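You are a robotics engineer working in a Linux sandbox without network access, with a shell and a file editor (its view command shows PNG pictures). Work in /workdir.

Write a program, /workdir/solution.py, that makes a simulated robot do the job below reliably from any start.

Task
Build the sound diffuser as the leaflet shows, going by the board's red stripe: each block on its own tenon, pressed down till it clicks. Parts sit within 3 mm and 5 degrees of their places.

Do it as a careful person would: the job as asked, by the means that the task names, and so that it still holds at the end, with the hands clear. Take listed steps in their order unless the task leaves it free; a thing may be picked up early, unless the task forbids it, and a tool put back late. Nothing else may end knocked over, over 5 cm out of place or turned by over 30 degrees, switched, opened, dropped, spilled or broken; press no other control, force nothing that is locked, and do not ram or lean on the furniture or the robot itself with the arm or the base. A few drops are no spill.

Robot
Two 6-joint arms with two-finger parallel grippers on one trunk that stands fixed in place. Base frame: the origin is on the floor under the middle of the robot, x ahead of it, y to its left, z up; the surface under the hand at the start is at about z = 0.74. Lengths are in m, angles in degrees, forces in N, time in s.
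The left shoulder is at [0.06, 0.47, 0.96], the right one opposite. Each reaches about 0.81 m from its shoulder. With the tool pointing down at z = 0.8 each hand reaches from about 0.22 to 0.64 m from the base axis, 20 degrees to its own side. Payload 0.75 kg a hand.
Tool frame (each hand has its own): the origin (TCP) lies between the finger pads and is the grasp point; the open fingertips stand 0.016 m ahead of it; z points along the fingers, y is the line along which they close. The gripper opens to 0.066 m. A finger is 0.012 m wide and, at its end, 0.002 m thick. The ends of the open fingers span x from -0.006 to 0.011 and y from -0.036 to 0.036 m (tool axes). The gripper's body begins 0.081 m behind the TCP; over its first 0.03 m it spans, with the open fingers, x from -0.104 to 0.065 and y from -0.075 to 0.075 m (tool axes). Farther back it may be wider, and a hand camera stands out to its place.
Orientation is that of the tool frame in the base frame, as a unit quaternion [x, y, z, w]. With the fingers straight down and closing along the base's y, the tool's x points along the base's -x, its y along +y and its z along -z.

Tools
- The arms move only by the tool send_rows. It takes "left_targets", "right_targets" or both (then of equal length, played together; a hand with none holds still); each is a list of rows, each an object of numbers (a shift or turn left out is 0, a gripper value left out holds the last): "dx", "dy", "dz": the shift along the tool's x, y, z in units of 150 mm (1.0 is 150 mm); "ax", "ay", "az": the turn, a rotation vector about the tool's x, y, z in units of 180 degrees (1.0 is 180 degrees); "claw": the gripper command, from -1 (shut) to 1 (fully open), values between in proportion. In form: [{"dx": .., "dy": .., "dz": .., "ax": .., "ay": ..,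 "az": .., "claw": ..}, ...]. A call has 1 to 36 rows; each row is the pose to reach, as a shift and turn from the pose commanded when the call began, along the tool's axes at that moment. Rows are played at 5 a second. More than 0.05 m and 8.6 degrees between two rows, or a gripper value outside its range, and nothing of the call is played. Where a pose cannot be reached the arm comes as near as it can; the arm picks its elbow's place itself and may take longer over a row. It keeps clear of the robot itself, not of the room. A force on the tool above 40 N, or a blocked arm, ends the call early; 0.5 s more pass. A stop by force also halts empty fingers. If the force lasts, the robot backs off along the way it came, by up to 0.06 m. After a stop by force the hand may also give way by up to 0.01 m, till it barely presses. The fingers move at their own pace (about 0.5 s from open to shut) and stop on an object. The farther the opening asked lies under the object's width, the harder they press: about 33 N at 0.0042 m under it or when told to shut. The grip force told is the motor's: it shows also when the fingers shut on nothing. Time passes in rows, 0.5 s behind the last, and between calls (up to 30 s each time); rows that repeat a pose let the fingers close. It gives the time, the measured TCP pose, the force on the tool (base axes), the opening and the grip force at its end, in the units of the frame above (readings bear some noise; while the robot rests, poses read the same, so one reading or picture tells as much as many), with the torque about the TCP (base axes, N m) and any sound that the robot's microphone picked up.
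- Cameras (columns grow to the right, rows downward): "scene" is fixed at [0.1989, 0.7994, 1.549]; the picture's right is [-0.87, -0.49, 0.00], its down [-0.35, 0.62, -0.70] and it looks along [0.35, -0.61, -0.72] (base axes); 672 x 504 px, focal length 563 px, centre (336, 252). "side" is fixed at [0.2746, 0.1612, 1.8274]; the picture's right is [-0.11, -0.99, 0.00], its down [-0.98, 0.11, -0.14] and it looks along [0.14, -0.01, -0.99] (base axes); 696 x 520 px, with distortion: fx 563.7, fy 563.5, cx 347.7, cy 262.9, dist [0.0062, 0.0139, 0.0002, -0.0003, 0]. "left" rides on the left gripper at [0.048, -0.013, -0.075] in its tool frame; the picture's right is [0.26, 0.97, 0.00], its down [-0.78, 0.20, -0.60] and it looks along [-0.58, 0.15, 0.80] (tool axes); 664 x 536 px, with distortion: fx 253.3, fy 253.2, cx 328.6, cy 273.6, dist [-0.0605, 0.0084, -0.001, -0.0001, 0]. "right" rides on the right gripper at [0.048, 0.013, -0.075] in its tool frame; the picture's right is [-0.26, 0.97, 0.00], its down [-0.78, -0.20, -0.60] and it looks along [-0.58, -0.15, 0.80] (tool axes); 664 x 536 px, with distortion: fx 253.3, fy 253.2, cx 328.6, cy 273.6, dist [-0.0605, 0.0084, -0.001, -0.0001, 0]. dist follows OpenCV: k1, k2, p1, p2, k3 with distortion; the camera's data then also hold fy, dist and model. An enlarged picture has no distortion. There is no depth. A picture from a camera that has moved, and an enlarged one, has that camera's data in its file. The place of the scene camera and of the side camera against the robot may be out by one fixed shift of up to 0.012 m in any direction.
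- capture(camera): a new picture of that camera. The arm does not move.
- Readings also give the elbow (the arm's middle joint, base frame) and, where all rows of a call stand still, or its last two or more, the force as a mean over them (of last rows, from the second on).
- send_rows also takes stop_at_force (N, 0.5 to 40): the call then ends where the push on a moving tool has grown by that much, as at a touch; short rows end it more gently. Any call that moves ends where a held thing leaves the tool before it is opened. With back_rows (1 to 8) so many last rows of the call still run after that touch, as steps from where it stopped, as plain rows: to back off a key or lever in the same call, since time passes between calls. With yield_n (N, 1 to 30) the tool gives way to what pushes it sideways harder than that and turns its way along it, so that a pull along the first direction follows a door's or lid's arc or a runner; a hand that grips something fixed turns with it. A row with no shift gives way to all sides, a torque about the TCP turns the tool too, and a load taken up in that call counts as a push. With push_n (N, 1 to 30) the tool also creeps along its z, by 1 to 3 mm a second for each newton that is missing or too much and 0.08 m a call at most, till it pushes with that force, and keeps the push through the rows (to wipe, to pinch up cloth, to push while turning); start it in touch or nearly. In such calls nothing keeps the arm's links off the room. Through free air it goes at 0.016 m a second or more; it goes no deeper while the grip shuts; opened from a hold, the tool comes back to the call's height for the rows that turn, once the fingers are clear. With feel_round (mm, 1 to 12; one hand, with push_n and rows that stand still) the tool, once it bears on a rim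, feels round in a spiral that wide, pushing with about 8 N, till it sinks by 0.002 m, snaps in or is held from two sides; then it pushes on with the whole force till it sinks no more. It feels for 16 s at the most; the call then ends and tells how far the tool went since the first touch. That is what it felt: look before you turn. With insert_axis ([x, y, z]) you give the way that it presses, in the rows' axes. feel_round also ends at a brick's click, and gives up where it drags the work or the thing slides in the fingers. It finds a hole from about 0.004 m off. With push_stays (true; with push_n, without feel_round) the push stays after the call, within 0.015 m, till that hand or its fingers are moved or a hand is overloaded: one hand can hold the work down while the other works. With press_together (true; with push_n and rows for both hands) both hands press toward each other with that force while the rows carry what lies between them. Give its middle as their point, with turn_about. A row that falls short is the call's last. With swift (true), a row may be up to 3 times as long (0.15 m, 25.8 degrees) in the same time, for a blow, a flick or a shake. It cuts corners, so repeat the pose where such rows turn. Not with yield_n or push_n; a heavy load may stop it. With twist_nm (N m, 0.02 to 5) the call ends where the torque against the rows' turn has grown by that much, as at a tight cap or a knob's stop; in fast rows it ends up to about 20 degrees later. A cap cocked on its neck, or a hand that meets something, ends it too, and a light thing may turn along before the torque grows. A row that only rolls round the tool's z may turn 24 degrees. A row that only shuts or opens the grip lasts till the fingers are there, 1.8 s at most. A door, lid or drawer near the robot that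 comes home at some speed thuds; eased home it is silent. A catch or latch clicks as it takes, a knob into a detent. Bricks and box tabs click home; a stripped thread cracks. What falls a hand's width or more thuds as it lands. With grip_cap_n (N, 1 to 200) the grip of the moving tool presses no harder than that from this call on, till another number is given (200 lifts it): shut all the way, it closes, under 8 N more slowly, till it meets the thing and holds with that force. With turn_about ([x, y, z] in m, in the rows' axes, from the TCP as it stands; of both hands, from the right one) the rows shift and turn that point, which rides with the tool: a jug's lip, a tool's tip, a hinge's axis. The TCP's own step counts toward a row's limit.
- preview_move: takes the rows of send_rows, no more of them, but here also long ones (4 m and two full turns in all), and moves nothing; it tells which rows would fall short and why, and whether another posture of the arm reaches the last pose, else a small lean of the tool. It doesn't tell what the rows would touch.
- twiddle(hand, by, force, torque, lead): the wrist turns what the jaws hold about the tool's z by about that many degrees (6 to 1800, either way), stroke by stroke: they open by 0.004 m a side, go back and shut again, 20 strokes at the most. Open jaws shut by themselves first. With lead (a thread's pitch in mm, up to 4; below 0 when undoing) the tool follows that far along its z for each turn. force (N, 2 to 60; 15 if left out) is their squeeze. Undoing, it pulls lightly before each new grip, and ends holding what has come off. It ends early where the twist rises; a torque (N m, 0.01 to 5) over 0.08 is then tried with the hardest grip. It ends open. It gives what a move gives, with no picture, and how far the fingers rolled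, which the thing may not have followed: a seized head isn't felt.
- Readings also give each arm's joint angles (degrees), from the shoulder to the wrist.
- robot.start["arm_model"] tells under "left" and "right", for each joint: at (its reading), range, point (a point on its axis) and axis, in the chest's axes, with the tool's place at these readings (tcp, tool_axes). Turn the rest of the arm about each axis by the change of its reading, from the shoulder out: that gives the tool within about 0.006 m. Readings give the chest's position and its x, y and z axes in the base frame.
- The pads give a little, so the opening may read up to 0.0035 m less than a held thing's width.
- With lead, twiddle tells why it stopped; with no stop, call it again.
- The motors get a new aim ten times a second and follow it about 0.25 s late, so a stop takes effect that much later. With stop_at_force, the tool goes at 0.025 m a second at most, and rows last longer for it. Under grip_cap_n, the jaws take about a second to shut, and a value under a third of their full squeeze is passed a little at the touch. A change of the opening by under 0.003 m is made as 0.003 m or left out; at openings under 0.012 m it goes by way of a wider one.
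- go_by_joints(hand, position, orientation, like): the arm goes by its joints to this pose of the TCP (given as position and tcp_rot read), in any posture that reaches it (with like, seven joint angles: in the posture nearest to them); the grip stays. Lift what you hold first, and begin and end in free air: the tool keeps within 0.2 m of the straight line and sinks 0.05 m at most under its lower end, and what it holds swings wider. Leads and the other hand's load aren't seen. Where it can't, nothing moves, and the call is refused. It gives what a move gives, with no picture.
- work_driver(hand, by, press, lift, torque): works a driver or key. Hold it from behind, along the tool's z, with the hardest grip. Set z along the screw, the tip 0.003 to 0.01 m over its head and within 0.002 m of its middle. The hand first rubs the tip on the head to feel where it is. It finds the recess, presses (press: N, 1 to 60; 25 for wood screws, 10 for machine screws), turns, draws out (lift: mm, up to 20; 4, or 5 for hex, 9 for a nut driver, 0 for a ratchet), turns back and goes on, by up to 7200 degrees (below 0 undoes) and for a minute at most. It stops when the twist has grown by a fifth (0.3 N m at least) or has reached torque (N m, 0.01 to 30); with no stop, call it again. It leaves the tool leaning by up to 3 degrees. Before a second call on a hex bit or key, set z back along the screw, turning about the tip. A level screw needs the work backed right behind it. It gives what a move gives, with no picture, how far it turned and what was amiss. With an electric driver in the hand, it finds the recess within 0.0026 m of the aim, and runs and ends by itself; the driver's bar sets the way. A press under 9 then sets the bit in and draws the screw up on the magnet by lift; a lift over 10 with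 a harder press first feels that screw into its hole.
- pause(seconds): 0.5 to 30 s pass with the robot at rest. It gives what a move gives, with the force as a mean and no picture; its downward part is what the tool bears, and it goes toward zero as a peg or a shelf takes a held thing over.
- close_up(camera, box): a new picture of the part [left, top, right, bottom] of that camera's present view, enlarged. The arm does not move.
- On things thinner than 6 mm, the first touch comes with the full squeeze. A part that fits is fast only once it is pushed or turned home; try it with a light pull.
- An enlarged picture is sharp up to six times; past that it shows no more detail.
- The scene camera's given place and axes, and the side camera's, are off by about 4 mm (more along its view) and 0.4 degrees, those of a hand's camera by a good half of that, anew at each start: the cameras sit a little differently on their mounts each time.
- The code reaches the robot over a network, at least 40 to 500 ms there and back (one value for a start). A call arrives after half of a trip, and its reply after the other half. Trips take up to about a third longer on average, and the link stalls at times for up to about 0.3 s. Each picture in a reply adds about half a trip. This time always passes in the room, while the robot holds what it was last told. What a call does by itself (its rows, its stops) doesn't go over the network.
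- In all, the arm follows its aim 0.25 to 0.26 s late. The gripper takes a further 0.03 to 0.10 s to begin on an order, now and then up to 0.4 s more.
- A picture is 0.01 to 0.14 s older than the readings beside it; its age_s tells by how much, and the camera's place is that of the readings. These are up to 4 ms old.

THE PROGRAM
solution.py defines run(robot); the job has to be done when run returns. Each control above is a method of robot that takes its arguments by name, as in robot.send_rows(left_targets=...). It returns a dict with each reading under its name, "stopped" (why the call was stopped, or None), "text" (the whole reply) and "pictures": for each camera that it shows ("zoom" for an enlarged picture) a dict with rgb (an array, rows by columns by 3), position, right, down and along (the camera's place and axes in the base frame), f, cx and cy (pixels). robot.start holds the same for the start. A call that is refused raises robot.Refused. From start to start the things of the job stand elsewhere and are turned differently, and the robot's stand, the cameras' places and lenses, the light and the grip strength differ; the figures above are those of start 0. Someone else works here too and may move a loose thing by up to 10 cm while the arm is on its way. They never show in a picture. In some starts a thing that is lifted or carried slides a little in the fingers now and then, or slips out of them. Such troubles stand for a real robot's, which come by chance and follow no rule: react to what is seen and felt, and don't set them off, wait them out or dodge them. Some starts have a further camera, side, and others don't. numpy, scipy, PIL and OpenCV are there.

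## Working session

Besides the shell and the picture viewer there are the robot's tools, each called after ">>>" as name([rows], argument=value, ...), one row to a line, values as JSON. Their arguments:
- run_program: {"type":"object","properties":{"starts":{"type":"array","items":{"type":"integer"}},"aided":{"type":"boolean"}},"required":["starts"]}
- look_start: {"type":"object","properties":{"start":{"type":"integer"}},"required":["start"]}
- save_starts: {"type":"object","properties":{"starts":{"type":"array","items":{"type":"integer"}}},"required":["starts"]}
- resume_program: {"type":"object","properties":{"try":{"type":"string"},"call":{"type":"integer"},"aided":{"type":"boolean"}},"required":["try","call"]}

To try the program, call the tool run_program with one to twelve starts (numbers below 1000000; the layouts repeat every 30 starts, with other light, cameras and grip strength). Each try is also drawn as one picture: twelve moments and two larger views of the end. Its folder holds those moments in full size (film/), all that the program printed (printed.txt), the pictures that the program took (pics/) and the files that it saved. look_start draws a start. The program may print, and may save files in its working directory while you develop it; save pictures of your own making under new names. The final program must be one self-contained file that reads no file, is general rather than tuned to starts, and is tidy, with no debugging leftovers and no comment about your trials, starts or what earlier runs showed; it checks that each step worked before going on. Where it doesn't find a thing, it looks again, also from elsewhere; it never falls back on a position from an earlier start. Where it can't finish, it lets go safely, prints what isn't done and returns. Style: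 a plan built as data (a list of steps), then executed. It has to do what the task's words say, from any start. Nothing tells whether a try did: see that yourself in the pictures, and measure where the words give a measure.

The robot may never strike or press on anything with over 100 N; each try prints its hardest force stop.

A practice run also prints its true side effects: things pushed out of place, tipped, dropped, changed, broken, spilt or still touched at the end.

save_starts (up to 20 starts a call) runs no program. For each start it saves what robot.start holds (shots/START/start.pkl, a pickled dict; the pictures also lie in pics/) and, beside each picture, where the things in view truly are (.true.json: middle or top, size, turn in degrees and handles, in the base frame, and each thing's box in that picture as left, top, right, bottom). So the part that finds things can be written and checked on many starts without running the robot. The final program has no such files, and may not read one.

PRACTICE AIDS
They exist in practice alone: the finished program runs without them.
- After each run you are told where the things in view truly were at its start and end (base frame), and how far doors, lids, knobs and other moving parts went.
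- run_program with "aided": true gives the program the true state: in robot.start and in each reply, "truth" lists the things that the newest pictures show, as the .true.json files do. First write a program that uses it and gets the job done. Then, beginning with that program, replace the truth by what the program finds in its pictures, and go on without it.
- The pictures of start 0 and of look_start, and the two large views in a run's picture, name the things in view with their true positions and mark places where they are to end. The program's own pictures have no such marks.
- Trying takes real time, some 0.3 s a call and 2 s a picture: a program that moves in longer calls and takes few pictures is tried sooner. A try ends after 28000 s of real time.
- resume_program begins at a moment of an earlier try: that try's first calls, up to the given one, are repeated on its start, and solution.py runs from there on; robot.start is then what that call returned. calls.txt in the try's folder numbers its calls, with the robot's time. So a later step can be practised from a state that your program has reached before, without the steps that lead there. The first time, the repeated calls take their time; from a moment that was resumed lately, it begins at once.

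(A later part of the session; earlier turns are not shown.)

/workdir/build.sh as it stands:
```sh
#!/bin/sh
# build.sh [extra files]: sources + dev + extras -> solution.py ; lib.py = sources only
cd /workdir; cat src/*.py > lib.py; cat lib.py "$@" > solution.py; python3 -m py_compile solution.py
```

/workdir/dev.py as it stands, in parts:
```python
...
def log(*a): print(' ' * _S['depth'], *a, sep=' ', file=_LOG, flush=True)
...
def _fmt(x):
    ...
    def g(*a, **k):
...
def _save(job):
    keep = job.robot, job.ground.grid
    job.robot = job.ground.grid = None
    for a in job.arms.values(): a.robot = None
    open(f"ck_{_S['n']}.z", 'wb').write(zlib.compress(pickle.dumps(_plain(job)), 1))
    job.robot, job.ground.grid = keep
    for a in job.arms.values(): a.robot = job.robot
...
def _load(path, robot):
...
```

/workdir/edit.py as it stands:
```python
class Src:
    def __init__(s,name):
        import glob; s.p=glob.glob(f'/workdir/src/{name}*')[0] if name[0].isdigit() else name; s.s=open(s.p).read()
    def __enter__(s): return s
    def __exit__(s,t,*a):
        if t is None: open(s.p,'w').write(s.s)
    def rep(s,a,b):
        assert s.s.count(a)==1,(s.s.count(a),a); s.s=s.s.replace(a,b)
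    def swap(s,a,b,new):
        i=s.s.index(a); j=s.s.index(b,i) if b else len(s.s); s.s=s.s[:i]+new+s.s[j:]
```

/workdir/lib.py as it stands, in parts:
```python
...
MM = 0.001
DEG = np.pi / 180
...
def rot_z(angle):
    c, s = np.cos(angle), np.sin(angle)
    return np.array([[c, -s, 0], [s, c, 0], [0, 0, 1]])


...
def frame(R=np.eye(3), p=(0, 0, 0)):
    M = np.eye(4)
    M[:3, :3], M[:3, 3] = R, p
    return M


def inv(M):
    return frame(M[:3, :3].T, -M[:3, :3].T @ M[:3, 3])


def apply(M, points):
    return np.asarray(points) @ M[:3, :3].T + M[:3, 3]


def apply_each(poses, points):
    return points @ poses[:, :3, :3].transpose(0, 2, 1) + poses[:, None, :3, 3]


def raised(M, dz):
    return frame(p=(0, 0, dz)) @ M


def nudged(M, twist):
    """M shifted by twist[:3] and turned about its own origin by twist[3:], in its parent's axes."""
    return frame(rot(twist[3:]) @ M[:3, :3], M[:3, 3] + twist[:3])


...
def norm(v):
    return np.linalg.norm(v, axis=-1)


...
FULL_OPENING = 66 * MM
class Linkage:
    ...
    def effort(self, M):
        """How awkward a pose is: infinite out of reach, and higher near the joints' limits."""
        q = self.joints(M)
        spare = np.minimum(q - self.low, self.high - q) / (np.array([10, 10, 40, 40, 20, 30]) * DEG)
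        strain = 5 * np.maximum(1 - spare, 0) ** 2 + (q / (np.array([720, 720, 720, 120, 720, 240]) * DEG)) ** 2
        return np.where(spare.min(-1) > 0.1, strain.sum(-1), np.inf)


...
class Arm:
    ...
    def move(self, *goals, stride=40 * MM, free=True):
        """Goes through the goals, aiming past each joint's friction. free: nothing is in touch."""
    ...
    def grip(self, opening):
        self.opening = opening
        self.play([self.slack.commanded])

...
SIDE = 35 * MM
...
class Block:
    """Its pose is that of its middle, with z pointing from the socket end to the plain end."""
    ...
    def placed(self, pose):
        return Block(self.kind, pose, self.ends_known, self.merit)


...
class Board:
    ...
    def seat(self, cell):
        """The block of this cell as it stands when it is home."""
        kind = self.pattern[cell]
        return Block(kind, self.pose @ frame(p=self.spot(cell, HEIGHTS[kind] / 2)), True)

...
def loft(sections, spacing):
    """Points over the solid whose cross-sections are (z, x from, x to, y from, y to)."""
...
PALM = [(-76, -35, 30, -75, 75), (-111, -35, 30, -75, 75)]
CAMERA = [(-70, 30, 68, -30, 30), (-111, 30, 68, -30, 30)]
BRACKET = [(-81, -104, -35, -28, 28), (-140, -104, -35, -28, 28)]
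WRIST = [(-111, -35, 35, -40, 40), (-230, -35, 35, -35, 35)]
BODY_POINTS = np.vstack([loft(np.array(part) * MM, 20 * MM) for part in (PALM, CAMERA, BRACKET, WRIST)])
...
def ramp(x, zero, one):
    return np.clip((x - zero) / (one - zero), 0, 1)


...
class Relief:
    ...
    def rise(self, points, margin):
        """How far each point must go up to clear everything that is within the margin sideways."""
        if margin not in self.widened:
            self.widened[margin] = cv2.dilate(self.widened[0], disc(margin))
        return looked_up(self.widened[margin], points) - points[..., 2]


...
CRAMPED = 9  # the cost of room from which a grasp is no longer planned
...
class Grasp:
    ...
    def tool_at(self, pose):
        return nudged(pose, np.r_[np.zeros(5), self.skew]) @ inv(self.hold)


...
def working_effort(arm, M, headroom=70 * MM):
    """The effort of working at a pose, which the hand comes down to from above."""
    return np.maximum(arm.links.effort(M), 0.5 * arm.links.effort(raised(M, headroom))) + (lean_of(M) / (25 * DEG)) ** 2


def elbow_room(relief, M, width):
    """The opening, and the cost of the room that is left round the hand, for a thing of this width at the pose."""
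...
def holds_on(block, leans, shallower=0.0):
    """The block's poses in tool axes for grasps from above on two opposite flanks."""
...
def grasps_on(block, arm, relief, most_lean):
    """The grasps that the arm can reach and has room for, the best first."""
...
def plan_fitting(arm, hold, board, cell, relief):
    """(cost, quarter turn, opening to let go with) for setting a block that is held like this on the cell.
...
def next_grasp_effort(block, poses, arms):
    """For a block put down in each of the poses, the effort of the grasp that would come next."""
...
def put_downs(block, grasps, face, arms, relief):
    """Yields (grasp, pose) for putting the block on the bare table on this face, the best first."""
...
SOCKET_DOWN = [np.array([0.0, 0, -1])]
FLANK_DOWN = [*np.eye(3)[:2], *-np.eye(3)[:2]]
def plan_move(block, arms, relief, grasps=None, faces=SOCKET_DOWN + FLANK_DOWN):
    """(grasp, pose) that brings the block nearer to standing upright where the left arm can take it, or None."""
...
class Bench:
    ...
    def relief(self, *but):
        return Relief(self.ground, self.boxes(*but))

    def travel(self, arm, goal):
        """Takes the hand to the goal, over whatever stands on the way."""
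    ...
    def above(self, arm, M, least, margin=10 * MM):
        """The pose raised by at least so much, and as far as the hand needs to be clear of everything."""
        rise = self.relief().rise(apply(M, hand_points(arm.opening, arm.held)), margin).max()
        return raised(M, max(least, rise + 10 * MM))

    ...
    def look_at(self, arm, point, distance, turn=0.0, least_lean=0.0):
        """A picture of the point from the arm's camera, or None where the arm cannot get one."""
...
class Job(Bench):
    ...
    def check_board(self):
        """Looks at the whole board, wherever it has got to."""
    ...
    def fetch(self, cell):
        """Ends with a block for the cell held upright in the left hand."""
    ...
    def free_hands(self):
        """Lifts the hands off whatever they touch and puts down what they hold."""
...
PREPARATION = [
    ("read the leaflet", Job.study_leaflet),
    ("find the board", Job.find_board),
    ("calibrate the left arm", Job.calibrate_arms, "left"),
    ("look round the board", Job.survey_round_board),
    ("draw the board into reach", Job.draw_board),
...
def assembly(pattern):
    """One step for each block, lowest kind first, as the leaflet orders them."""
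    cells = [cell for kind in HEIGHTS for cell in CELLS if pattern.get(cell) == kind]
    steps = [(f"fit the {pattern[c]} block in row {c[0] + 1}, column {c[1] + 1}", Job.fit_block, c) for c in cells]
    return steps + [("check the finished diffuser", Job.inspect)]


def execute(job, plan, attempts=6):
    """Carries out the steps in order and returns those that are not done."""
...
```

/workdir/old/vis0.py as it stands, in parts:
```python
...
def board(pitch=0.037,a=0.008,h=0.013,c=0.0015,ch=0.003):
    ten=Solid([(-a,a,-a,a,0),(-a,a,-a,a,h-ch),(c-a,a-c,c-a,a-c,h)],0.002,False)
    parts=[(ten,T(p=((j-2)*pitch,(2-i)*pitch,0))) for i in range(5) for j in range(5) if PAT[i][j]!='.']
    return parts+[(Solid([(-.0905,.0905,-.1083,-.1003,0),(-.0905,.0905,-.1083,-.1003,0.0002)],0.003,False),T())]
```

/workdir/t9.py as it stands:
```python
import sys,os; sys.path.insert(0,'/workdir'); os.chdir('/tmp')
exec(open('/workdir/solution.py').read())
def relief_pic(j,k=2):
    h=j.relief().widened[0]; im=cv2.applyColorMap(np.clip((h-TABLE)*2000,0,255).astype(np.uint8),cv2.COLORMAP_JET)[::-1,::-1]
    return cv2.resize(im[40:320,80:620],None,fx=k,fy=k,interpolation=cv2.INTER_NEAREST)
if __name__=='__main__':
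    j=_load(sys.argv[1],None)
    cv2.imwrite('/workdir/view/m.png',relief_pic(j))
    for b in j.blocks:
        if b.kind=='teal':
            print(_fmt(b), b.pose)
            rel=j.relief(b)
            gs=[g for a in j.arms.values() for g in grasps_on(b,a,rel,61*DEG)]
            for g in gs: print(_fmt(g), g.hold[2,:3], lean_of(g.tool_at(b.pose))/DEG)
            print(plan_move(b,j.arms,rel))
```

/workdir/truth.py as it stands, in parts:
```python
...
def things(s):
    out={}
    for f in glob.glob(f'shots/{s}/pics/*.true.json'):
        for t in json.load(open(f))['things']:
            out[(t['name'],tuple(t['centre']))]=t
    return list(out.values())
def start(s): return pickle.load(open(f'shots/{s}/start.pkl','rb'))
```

View /workdir/view/m.png

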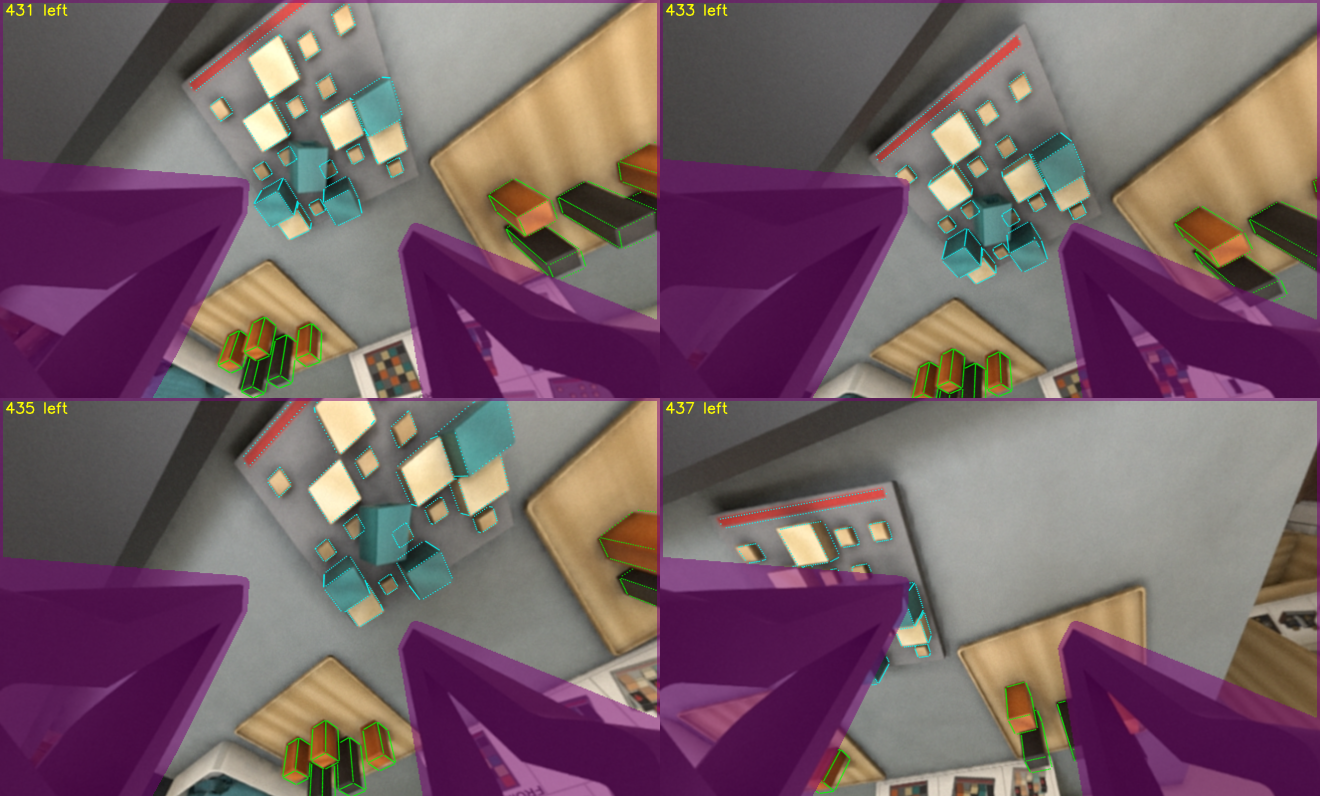

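```bash
cd /workdir && python3 - <<'EOF'
from edit import Src
with Src('65') as f:
    f.rep('''def grasps_on(block, arm, relief, most_lean):
    """The grasps that the arm can reach and has room for, the best first."""
    leans = np.arange(-60, 61, 5) * DEG''','''def grasps_on(block, arm, relief, most_lean, face=None):
    """The grasps that the arm can reach and has room for, the best first; face is the one to put it down on."""
    leans = np.arange(-60, 61, 5) * DEG''')
    f.rep('''    for grasp in sorted(grasps, key=lambda grasp: grasp.cost):
        cost = elbow_room(relief, grasp.tool_at(block.pose), grasp.width)[1]
''','''    for grasp in sorted(grasps, key=lambda grasp: grasp.cost):
        cost = elbow_room(relief, grasp.tool_at(block.pose), grasp.width)[1] if face is None or grasp.suits(face) else np.inf
''')
    f.rep('''    def tool_at(self, pose):
        return nudged(pose, np.r_[np.zeros(5), self.skew]) @ inv(self.hold)
''','''    def tool_at(self, pose):
        return nudged(pose, np.r_[np.zeros(5), self.skew]) @ inv(self.hold)

    def suits(self, face):
        """Whether the block can be put down on this face."""
        return self.hold[2, :3] @ face > np.cos(62 * DEG)
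''')
    f.rep('''    grasps = [grasp for grasp in grasps if grasp.hold[2, :3] @ face > np.cos(62 * DEG)][:12]
''','''    grasps = sorted((grasp for grasp in grasps if grasp.suits(face)), key=lambda grasp: grasp.cost)[:12]
''')
    f.swap('def plan_move(','            there = block.placed(pose)','''def plan_move(block, arms, relief, held=None, faces=SOCKET_DOWN + FLANK_DOWN):
    """(grasp, pose) that brings the block nearer to standing upright where the left arm can take it, or None.

    held is the grasp to keep, if the block is in a hand already.
    """
    for face in sorted(faces, key=lambda face: (face[2], block.pose[2, :3] @ face)):
        if face[2] and not (block.ends_known or block.upright):
            continue
        grasps = [held] if held else [grasp for arm in arms.values() for grasp in grasps_on(block, arm, relief, 61 * DEG, face)]
        for grasp, pose in itertools.islice(put_downs(block, grasps, face, arms, relief), 0, 60, 6):
''')
with Src('80') as f:
    f.rep("[Grasp(arm, arm.held.pose)])","Grasp(arm, arm.held.pose))")
EOF
cat > exp.py <<'EOF'

# ==== experiment: let blocks fall over the board and record views
def _drop_over_board(job, cell, rng, extra):
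    arm = job.arms['left']
    job.fetch(cell)
    _, quarter, _ = plan_fitting(arm, arm.held.pose, job.board, cell, job.relief(cell))
    M = job.board.seat(cell).pose @ quarter @ inv(arm.held.pose)
    for _ in range(50):
        xy = apply(job.board.pose, np.r_[rng.uniform(-.075, .075, 2), 0])[:2]
        G = M.copy(); G[:2, 3] = xy
        G = raised(job.above(arm, G, 0, 17.5 * MM), 10 * MM + extra)
        way = rot_z(rng.uniform(0, 6.3))[:, 0]
        A, B = (job.above(arm, frame(p=way * s) @ G, 0, 17.5 * MM) for s in (-.07, .02))
        z = max(A[2, 3], B[2, 3], G[2, 3]); A[2, 3] = B[2, 3] = z
        if max(arm.links.effort(X) for X in (A, B)) < 4: break
    job.travel(arm, A)
    real = arm.robot
    class Spy:
        def send_rows(s, left_targets):
            for r in left_targets[-3:]: r['claw'] = 0.4
            return real.send_rows(left_targets=left_targets)
    arm.robot = Spy(); arm.move(B, stride=24 * MM, free=False); arm.robot = real
    log('DROPPED', arm.held.kind, _fmt(arm.pose)); arm.held = None
    arm.move(raised(arm.pose, 50 * MM)); arm.grip(FULL_OPENING)
    job.check_board()
    ns = []
    for d, turn, lean in ((.26, 0, 0), (.26, 80, 0), (.26, -80, 0), (.26, 140, 0), (.26, -140, 0), (.26, 0, 20)):
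        v = job.look_at(arm, apply(job.board.pose, (0, 0, .04)), d, turn * DEG, lean * DEG)
        if v: ns.append(v.n)
    log('DROPVIEWS', ns); _save(job)
def experiment(robot):
    job = Job(robot)
    seed = int(abs(robot.start['left_position'][0] * 1e4 + robot.start['left_position'][2] * 7e4 + robot.start['right_position'][1] * 3e4))
    rng = np.random.default_rng(seed); k = rng.choice([2, 4, 6, 7, 10, 11, 12, 14, 14, 15, 15, 16])
    if execute(job, PREPARATION): return
    plan = assembly(job.pattern)
    if execute(job, plan[:k]): return
    for i, step in enumerate(plan[k:k + 3]):
        try: _drop_over_board(job, step[2], rng, 0.025 * bool(i))
        except Trouble as t: print(t); job.free_hands()
    print('dropped at', k)
EOF
./build.sh dev.py exp.py && python3 t9.py /workdir/runs/020_start100/ck_411.z | tail -1
```

```text
None
```

```bash
cd /workdir && cat > t10.py <<'EOF'
exec(open('/workdir/t9.py').read().split("if __name__=='__main__':\n    j=")[0])
j=_load(sys.argv[1],None)
b=[b for b in j.blocks if b.kind=='teal'][0]
rel=j.relief(b); arms=j.arms
for face in FLANK_DOWN:
    gs=sorted([g for a in j.arms.values() for g in grasps_on(b,a,rel,61*DEG,face)],key=lambda g:g.cost)
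    for grasp,pose in itertools.islice(put_downs(b,gs,face,arms,rel),0,60,6):
        t=Block(b.kind,pose,True)
        g2=[g for a in j.arms.values() for g in grasps_on(t,a,rel,61*DEG,SOCKET_DOWN[0])]
        print(face,_fmt(grasp),pose[:3,3],pose[:3,2],next_grasp_effort(b,pose[None],arms),len(g2),sorted({(g.arm.side,float(round(g.hold[2,2],2)),float(round(g.cost,1))) for g in g2})[:3], len(list(put_downs(t,g2,SOCKET_DOWN[0],arms,rel))))
        hs=holds_on(t,np.array([-45,45])*DEG); hs=hs[hs[:,2,2]<0]
        for a in arms.values():
            print('   ',a.side,[(float(working_effort(a,pose@inv(h)).round(1)),elbow_room(rel,pose@inv(h),SIDE)[1]) for h in hs])
EOF
python3 t10.py /workdir/runs/020_start100/ck_411.z | cut -c1-250
```

```text
[-1. -0. -0.] <G right skew0 cost0.9> [ 0.37 -0.15  0.76] [ 0.87 -0.5   0.  ] [3.4] 0 [] 0
    left [(inf, inf), (inf, inf), (inf, inf), (inf, inf)]
    right [(3.7, inf), (3.7, inf), (3.4, inf), (3.4, inf)]
[-1. -0. -0.] <G right skew0 cost0.9> [ 0.35 -0.17  0.76] [ 0.71 -0.71  0.  ] [3.45] 0 [] 0
    left [(inf, inf), (inf, inf), (inf, inf), (inf, inf)]
    right [(3.8, inf), (3.8, inf), (3.5, inf), (3.4, inf)]
[-1. -0. -0.] <G right skew0 cost0.9> [ 0.35 -0.11  0.76] [ 0.87 -0.5   0.  ] [3.42] 2 [('right', -0.5, 1.8), ('right', -0.5, 3.3)] 0
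    left [(inf, inf), (inf, inf), (inf, inf), (inf, inf)]
    right [(3.7, inf), (3.7, inf), (3.4, inf), (3.4, inf)]
[-1. -0. -0.] <G right skew0 cost0.9> [ 0.35 -0.11  0.76] [ 0.5  -0.87  0.  ] [3.55] 0 [] 0
    left [(inf, inf), (inf, inf), (inf, inf), (inf, inf)]
    right [(3.8, inf), (3.8, inf), (3.6, inf), (3.5, inf)]
[-1. -0. -0.] <G right skew0 cost0.9> [ 0.35 -0.09  0.76] [ 0.71 -0.71  0.  ] [3.48] 6 [('right', -0.64, 3.0), ('right', -0.64, 4.5), ('right', -0.57, 2.4)] 0
    left [(inf, np.float64(9.0)), (inf, inf), (inf, inf), (inf, inf)]
    right [(3.7, np.float64(9.0)), (3.7, inf), (3.5, inf), (3.5, inf)]
[-1. -0. -0.] <G right skew0 cost0.9> [ 0.35 -0.09  0.76] [ 0.5  -0.87  0.  ] [3.56] 4 [('right', -0.57, 2.4), ('right', -0.57, 3.9), ('right', -0.5, 1.8)] 0
    left [(inf, np.float64(9.0)), (inf, inf), (inf, inf), (inf, inf)]
    right [(3.8, np.float64(9.0)), (3.8, inf), (3.6, inf), (3.6, inf)]
[-1. -0. -0.] <G right skew0 cost0.9> [ 0.33 -0.09  0.76] [ 0.71 -0.71  0.  ] [3.49] 10 [('right', -0.71, 6.3), ('right', -0.71, 7.0), ('right', -0.64, 3.0)] 0
    left [(inf, np.float64(3.258850501770141)), (inf, inf), (inf, inf), (inf, inf)]
    right [(3.7, np.float64(3.258850501770141)), (3.7, inf), (3.5, inf), (3.5, inf)]
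[-1. -0. -0.] <G right skew0 cost0.9> [ 0.31 -0.17  0.76] [ 0.5  -0.87  0.  ] [3.56] 0 [] 0
    left [(inf, inf), (inf, inf), (inf, inf), (inf, inf)]
    right [(3.9, inf), (3.9, inf), (3.6, inf), (3.6, inf)]
[-1. -0. -0.] <G right skew0 cost0.9> [ 0.33 -0.23  0.76] [ 0.5  -0.87  0.  ] [3.5] 0 [] 0
    left [(inf, inf), (inf, inf), (inf, inf), (inf, inf)]
    right [(3.9, inf), (3.9, inf), (3.5, inf), (3.5, inf)]
[-1. -0. -0.] <G right skew0 cost0.9> [ 0.31 -0.09  0.76] [-0.87  0.5   0.  ] [3.47] 0 [] 0
    left [(3.8, inf), (3.9, inf), (3.8, inf), (3.9, inf)]
    right [(3.7, inf), (3.7, inf), (3.5, inf), (3.5, inf)]
```

```bash
cd /workdir && python3 - <<'EOF'
from edit import Src
with Src('30') as f:
    f.rep('''BODY_POINTS = np.vstack([loft(np.array(part) * MM, 20 * MM) for part in (PALM, CAMERA, BRACKET, WRIST)])
''','''BODY_POINTS, BODY_SKETCH = (np.vstack([loft(np.array(part) * MM, step * MM) for part in (PALM, CAMERA, BRACKET, WRIST)]) for step in (20, 75))
''')
with Src('65') as f:
    f.swap('def elbow_room(','        for play, margin','''def crowding(relief, body):
    """The cost of bringing these points of the hand's body so near to things."""
    return CRAMPED * ramp(relief.rise(body, 15 * MM).max(-1), -24 * MM, -5 * MM) ** 2


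def rough_costs(arm, poses, relief, headroom=70 * MM):
    """For each in a stack of tool poses, the effort and roughly the crowding."""
    costs = working_effort(arm, poses, headroom)
    costs[costs < np.inf] += 2 * crowding(relief, apply_each(poses[costs < np.inf], BODY_SKETCH))
    return costs


def elbow_room(relief, M, width):
    """The opening, and the cost of the room that is left round the hand, for a thing of this width at the pose."""
    body = apply(M, BODY_POINTS)
    if relief.rise(body, 7.5 * MM).max() < 0:
''')
    f.rep("return opening, cost + crowding\n","return opening, cost + crowding(relief, body)\n")
    f.rep("def next_grasp_effort(block, poses, arms):\n    \"\"\"For a block put down in each of the poses, the effort of the grasp that would come next.","def next_grasp_costs(block, poses, arms, relief):\n    \"\"\"For a block put down in each of the poses, the cost of the grasp that would come next.")
    f.rep("np.array([-45, 45]) * DEG), arms.values()","np.array([-40, 40]) * DEG), arms.values()")
    f.rep("np.min([working_effort(arm, tools).min(1) for arm in arms], axis=0)","np.min([rough_costs(arm, tools, relief).min(1) for arm in arms], axis=0)")
    f.swap("        spots = spots[np.argsort(norm(spots - block.at))]","        for index in np.argsort(costs","""        yaws = np.arange(0, 360, 15) * DEG
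        poses = np.array([frame(rot_z(yaw) @ flat, spot + (0, 0, rise)) for spot in spots[:: 1 + len(spots) // 300] for yaw in yaws])
        if len(poses) == 0:
            continue
        onward = next_grasp_costs(block, poses, arms, relief) + 5 * norm(poses[:, :3, 3] - block.at)
        poses, onward = poses[onward < 20], onward[onward < 20]
        costs = np.array([grasp.cost + rough_costs(grasp.arm, poses @ inv(grasp.hold), relief, 40 * MM) + onward for grasp in grasps])
""")
EOF
./build.sh dev.py exp.py && sed -i 's/next_grasp_effort(b,pose\[None\],arms)/next_grasp_costs(b,pose[None],arms,rel)/' t10.py && time python3 t10.py /workdir/runs/020_start100/ck_411.z | cut -c1-250 | grep -v '^  '; python3 -c "
from lib import *
print(len(BODY_POINTS),len(BODY_SKETCH))"
```

```text
[-1. -0. -0.] <G right skew0 cost0.9> [ 0.31 -0.13  0.76] [-0.26  0.97  0.  ] [2.78] 61 [('left', -0.64, 5.6), ('left', -0.64, 6.4), ('left', -0.64, 6.8)] 1239
[-1. -0. -0.] <G right skew0 cost0.9> [ 0.35 -0.09  0.76] [-0.97  0.26  0.  ] [3.06] 30 [('left', -0.77, 14.9), ('left', -0.71, 4.1), ('left', -0.71, 5.5)] 0
[-1. -0. -0.] <G right skew0 cost0.9> [ 0.35 -0.07  0.76] [ 0.5  -0.87  0.  ] [3.04] 17 [('right', -0.77, 14.7), ('right', -0.71, 5.3), ('right', -0.71, 5.5)] 0
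[-1. -0. -0.] <G right skew0 cost0.9> [ 0.35 -0.07  0.76] [-0.71  0.71  0.  ] [3.05] 46 [('left', -0.71, 8.3), ('left', -0.71, 9.2), ('left', -0.71, 9.6)] 264
[-1. -0. -0.] <G right skew0 cost0.9> [ 0.35 -0.11  0.76] [-0.97  0.26  0.  ] [3.09] 30 [('left', -0.77, 16.8), ('left', -0.71, 6.5), ('left', -0.71, 7.6)] 0
[-1. -0. -0.] <G right skew0 cost0.9> [ 0.35 -0.05  0.76] [ 0.87 -0.5   0.  ] [3.13] 30 [('right', -0.77, 10.2), ('right', -0.77, 10.7), ('right', -0.77, 12.4)] 666
[-1. -0. -0.] <G right skew0 cost0.9> [ 0.33 -0.09  0.76] [ 0.26 -0.97  0.  ] [3.46] 13 [('right', -0.77, 16.5), ('right', -0.71, 7.3), ('right', -0.71, 8.1)] 0
[-1. -0. -0.] <G right skew0 cost0.9> [ 0.35 -0.07  0.76] [0.26 0.97 0.  ] [2.91] 32 [('left', -0.77, 9.8), ('left', -0.77, 11.8), ('left', -0.77, 11.9)] 1538
[-1. -0. -0.] <G right skew0 cost0.9> [ 0.35 -0.05  0.76] [-0.71  0.71  0.  ] [3.52] 43 [('left', -0.71, 10.7), ('left', -0.71, 11.8), ('left', -0.71, 12.9)] 264
[-1. -0. -0.] <G right skew0 cost1.3> [ 0.35 -0.09  0.76] [-0.97  0.26  0.  ] [3.06] 30 [('left', -0.77, 14.9), ('left', -0.71, 4.1), ('left', -0.71, 5.5)] 0
455 48
real	0m13.060s
user	0m11.696s
sys	0m1.525s
```

```bash
cd /workdir && python3 - <<'EOF'
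from edit import Src
with Src('65') as f:
    f.rep('''    def suits(self, face):
        """Whether the block can be put down on this face."""
        return self.hold[2, :3] @ face > np.cos(62 * DEG)
''','''    def slant(self, face):
        """The cost of the tool's lean when the block is put down on this face."""
        lean = np.arccos(np.clip(self.hold[2, :3] @ face, -1, 1))
        return (lean / (25 * DEG)) ** 2 + 10 * ramp(lean, 45 * DEG, 60 * DEG) if lean < 62 * DEG else np.inf
''')
    f.rep("if face is None or grasp.suits(face) else np.inf","if face is None or grasp.slant(face) < np.inf else np.inf")
    f.rep("sorted((grasp for grasp in grasps if grasp.suits(face)), key=lambda grasp: grasp.cost)[:12]","sorted((grasp for grasp in grasps if grasp.slant(face) < np.inf), key=lambda grasp: grasp.cost + grasp.slant(face))[:12]")
EOF
./build.sh dev.py exp.py && time python3 t10.py /workdir/runs/020_start100/ck_411.z | cut -c1-250 | grep -v '^  '; time python3 t9.py /workdir/runs/020_start100/ck_411.z | tail -5
```

```text
[-1. -0. -0.] <G right skew0 cost0.9> [ 0.31 -0.13  0.76] [-0.26  0.97  0.  ] [2.78] 61 [('left', -0.64, 5.6), ('left', -0.64, 6.4), ('left', -0.64, 6.8)] 1770
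[-1. -0. -0.] <G right skew0 cost0.9> [ 0.35 -0.09  0.76] [-0.97  0.26  0.  ] [3.06] 30 [('left', -0.77, 14.9), ('left', -0.71, 4.1), ('left', -0.71, 5.5)] 0
[-1. -0. -0.] <G right skew0 cost0.9> [ 0.35 -0.07  0.76] [ 0.5  -0.87  0.  ] [3.04] 17 [('right', -0.77, 14.7), ('right', -0.71, 5.3), ('right', -0.71, 5.5)] 648
[-1. -0. -0.] <G right skew0 cost0.9> [ 0.35 -0.07  0.76] [-0.71  0.71  0.  ] [3.05] 46 [('left', -0.71, 8.3), ('left', -0.71, 9.2), ('left', -0.71, 9.6)] 1762
[-1. -0. -0.] <G right skew0 cost0.9> [ 0.35 -0.11  0.76] [-0.97  0.26  0.  ] [3.09] 30 [('left', -0.77, 16.8), ('left', -0.71, 6.5), ('left', -0.71, 7.6)] 0
[-1. -0. -0.] <G right skew0 cost0.9> [ 0.35 -0.05  0.76] [ 0.87 -0.5   0.  ] [3.13] 30 [('right', -0.77, 10.2), ('right', -0.77, 10.7), ('right', -0.77, 12.4)] 1431
[-1. -0. -0.] <G right skew0 cost0.9> [ 0.33 -0.09  0.76] [ 0.26 -0.97  0.  ] [3.46] 13 [('right', -0.77, 16.5), ('right', -0.71, 7.3), ('right', -0.71, 8.1)] 356
[-1. -0. -0.] <G right skew0 cost0.9> [ 0.35 -0.07  0.76] [0.26 0.97 0.  ] [2.91] 32 [('left', -0.77, 9.8), ('left', -0.77, 11.8), ('left', -0.77, 11.9)] 1708
[-1. -0. -0.] <G right skew0 cost0.9> [ 0.35 -0.05  0.76] [-0.71  0.71  0.  ] [3.52] 43 [('left', -0.71, 10.7), ('left', -0.71, 11.8), ('left', -0.71, 12.9)] 1634
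[-1. -0. -0.] <G right skew0 cost1.3> [ 0.35 -0.09  0.76] [-0.97  0.26  0.  ] [3.06] 30 [('left', -0.77, 14.9), ('left', -0.71, 4.1), ('left', -0.71, 5.5)] 0
       [-0.94,  0.  ,  0.34,  0.01],
       [ 0.  ,  0.  ,  0.  ,  1.  ]]), skew=0, cost=np.float64(0.8919914271863246)), array([[ 0.  ,  0.97, -0.26,  0.31],
       [ 0.  ,  0.26,  0.97, -0.13],
       [ 1.  ,  0.  ,  0.  ,  0.76],
       [ 0.  ,  0.  ,  0.  ,  1.  ]]))
real	0m14.898s
user	0m13.558s
sys	0m1.488s

real	0m1.157s
user	0m1.196s
sys	0m0.157s
```

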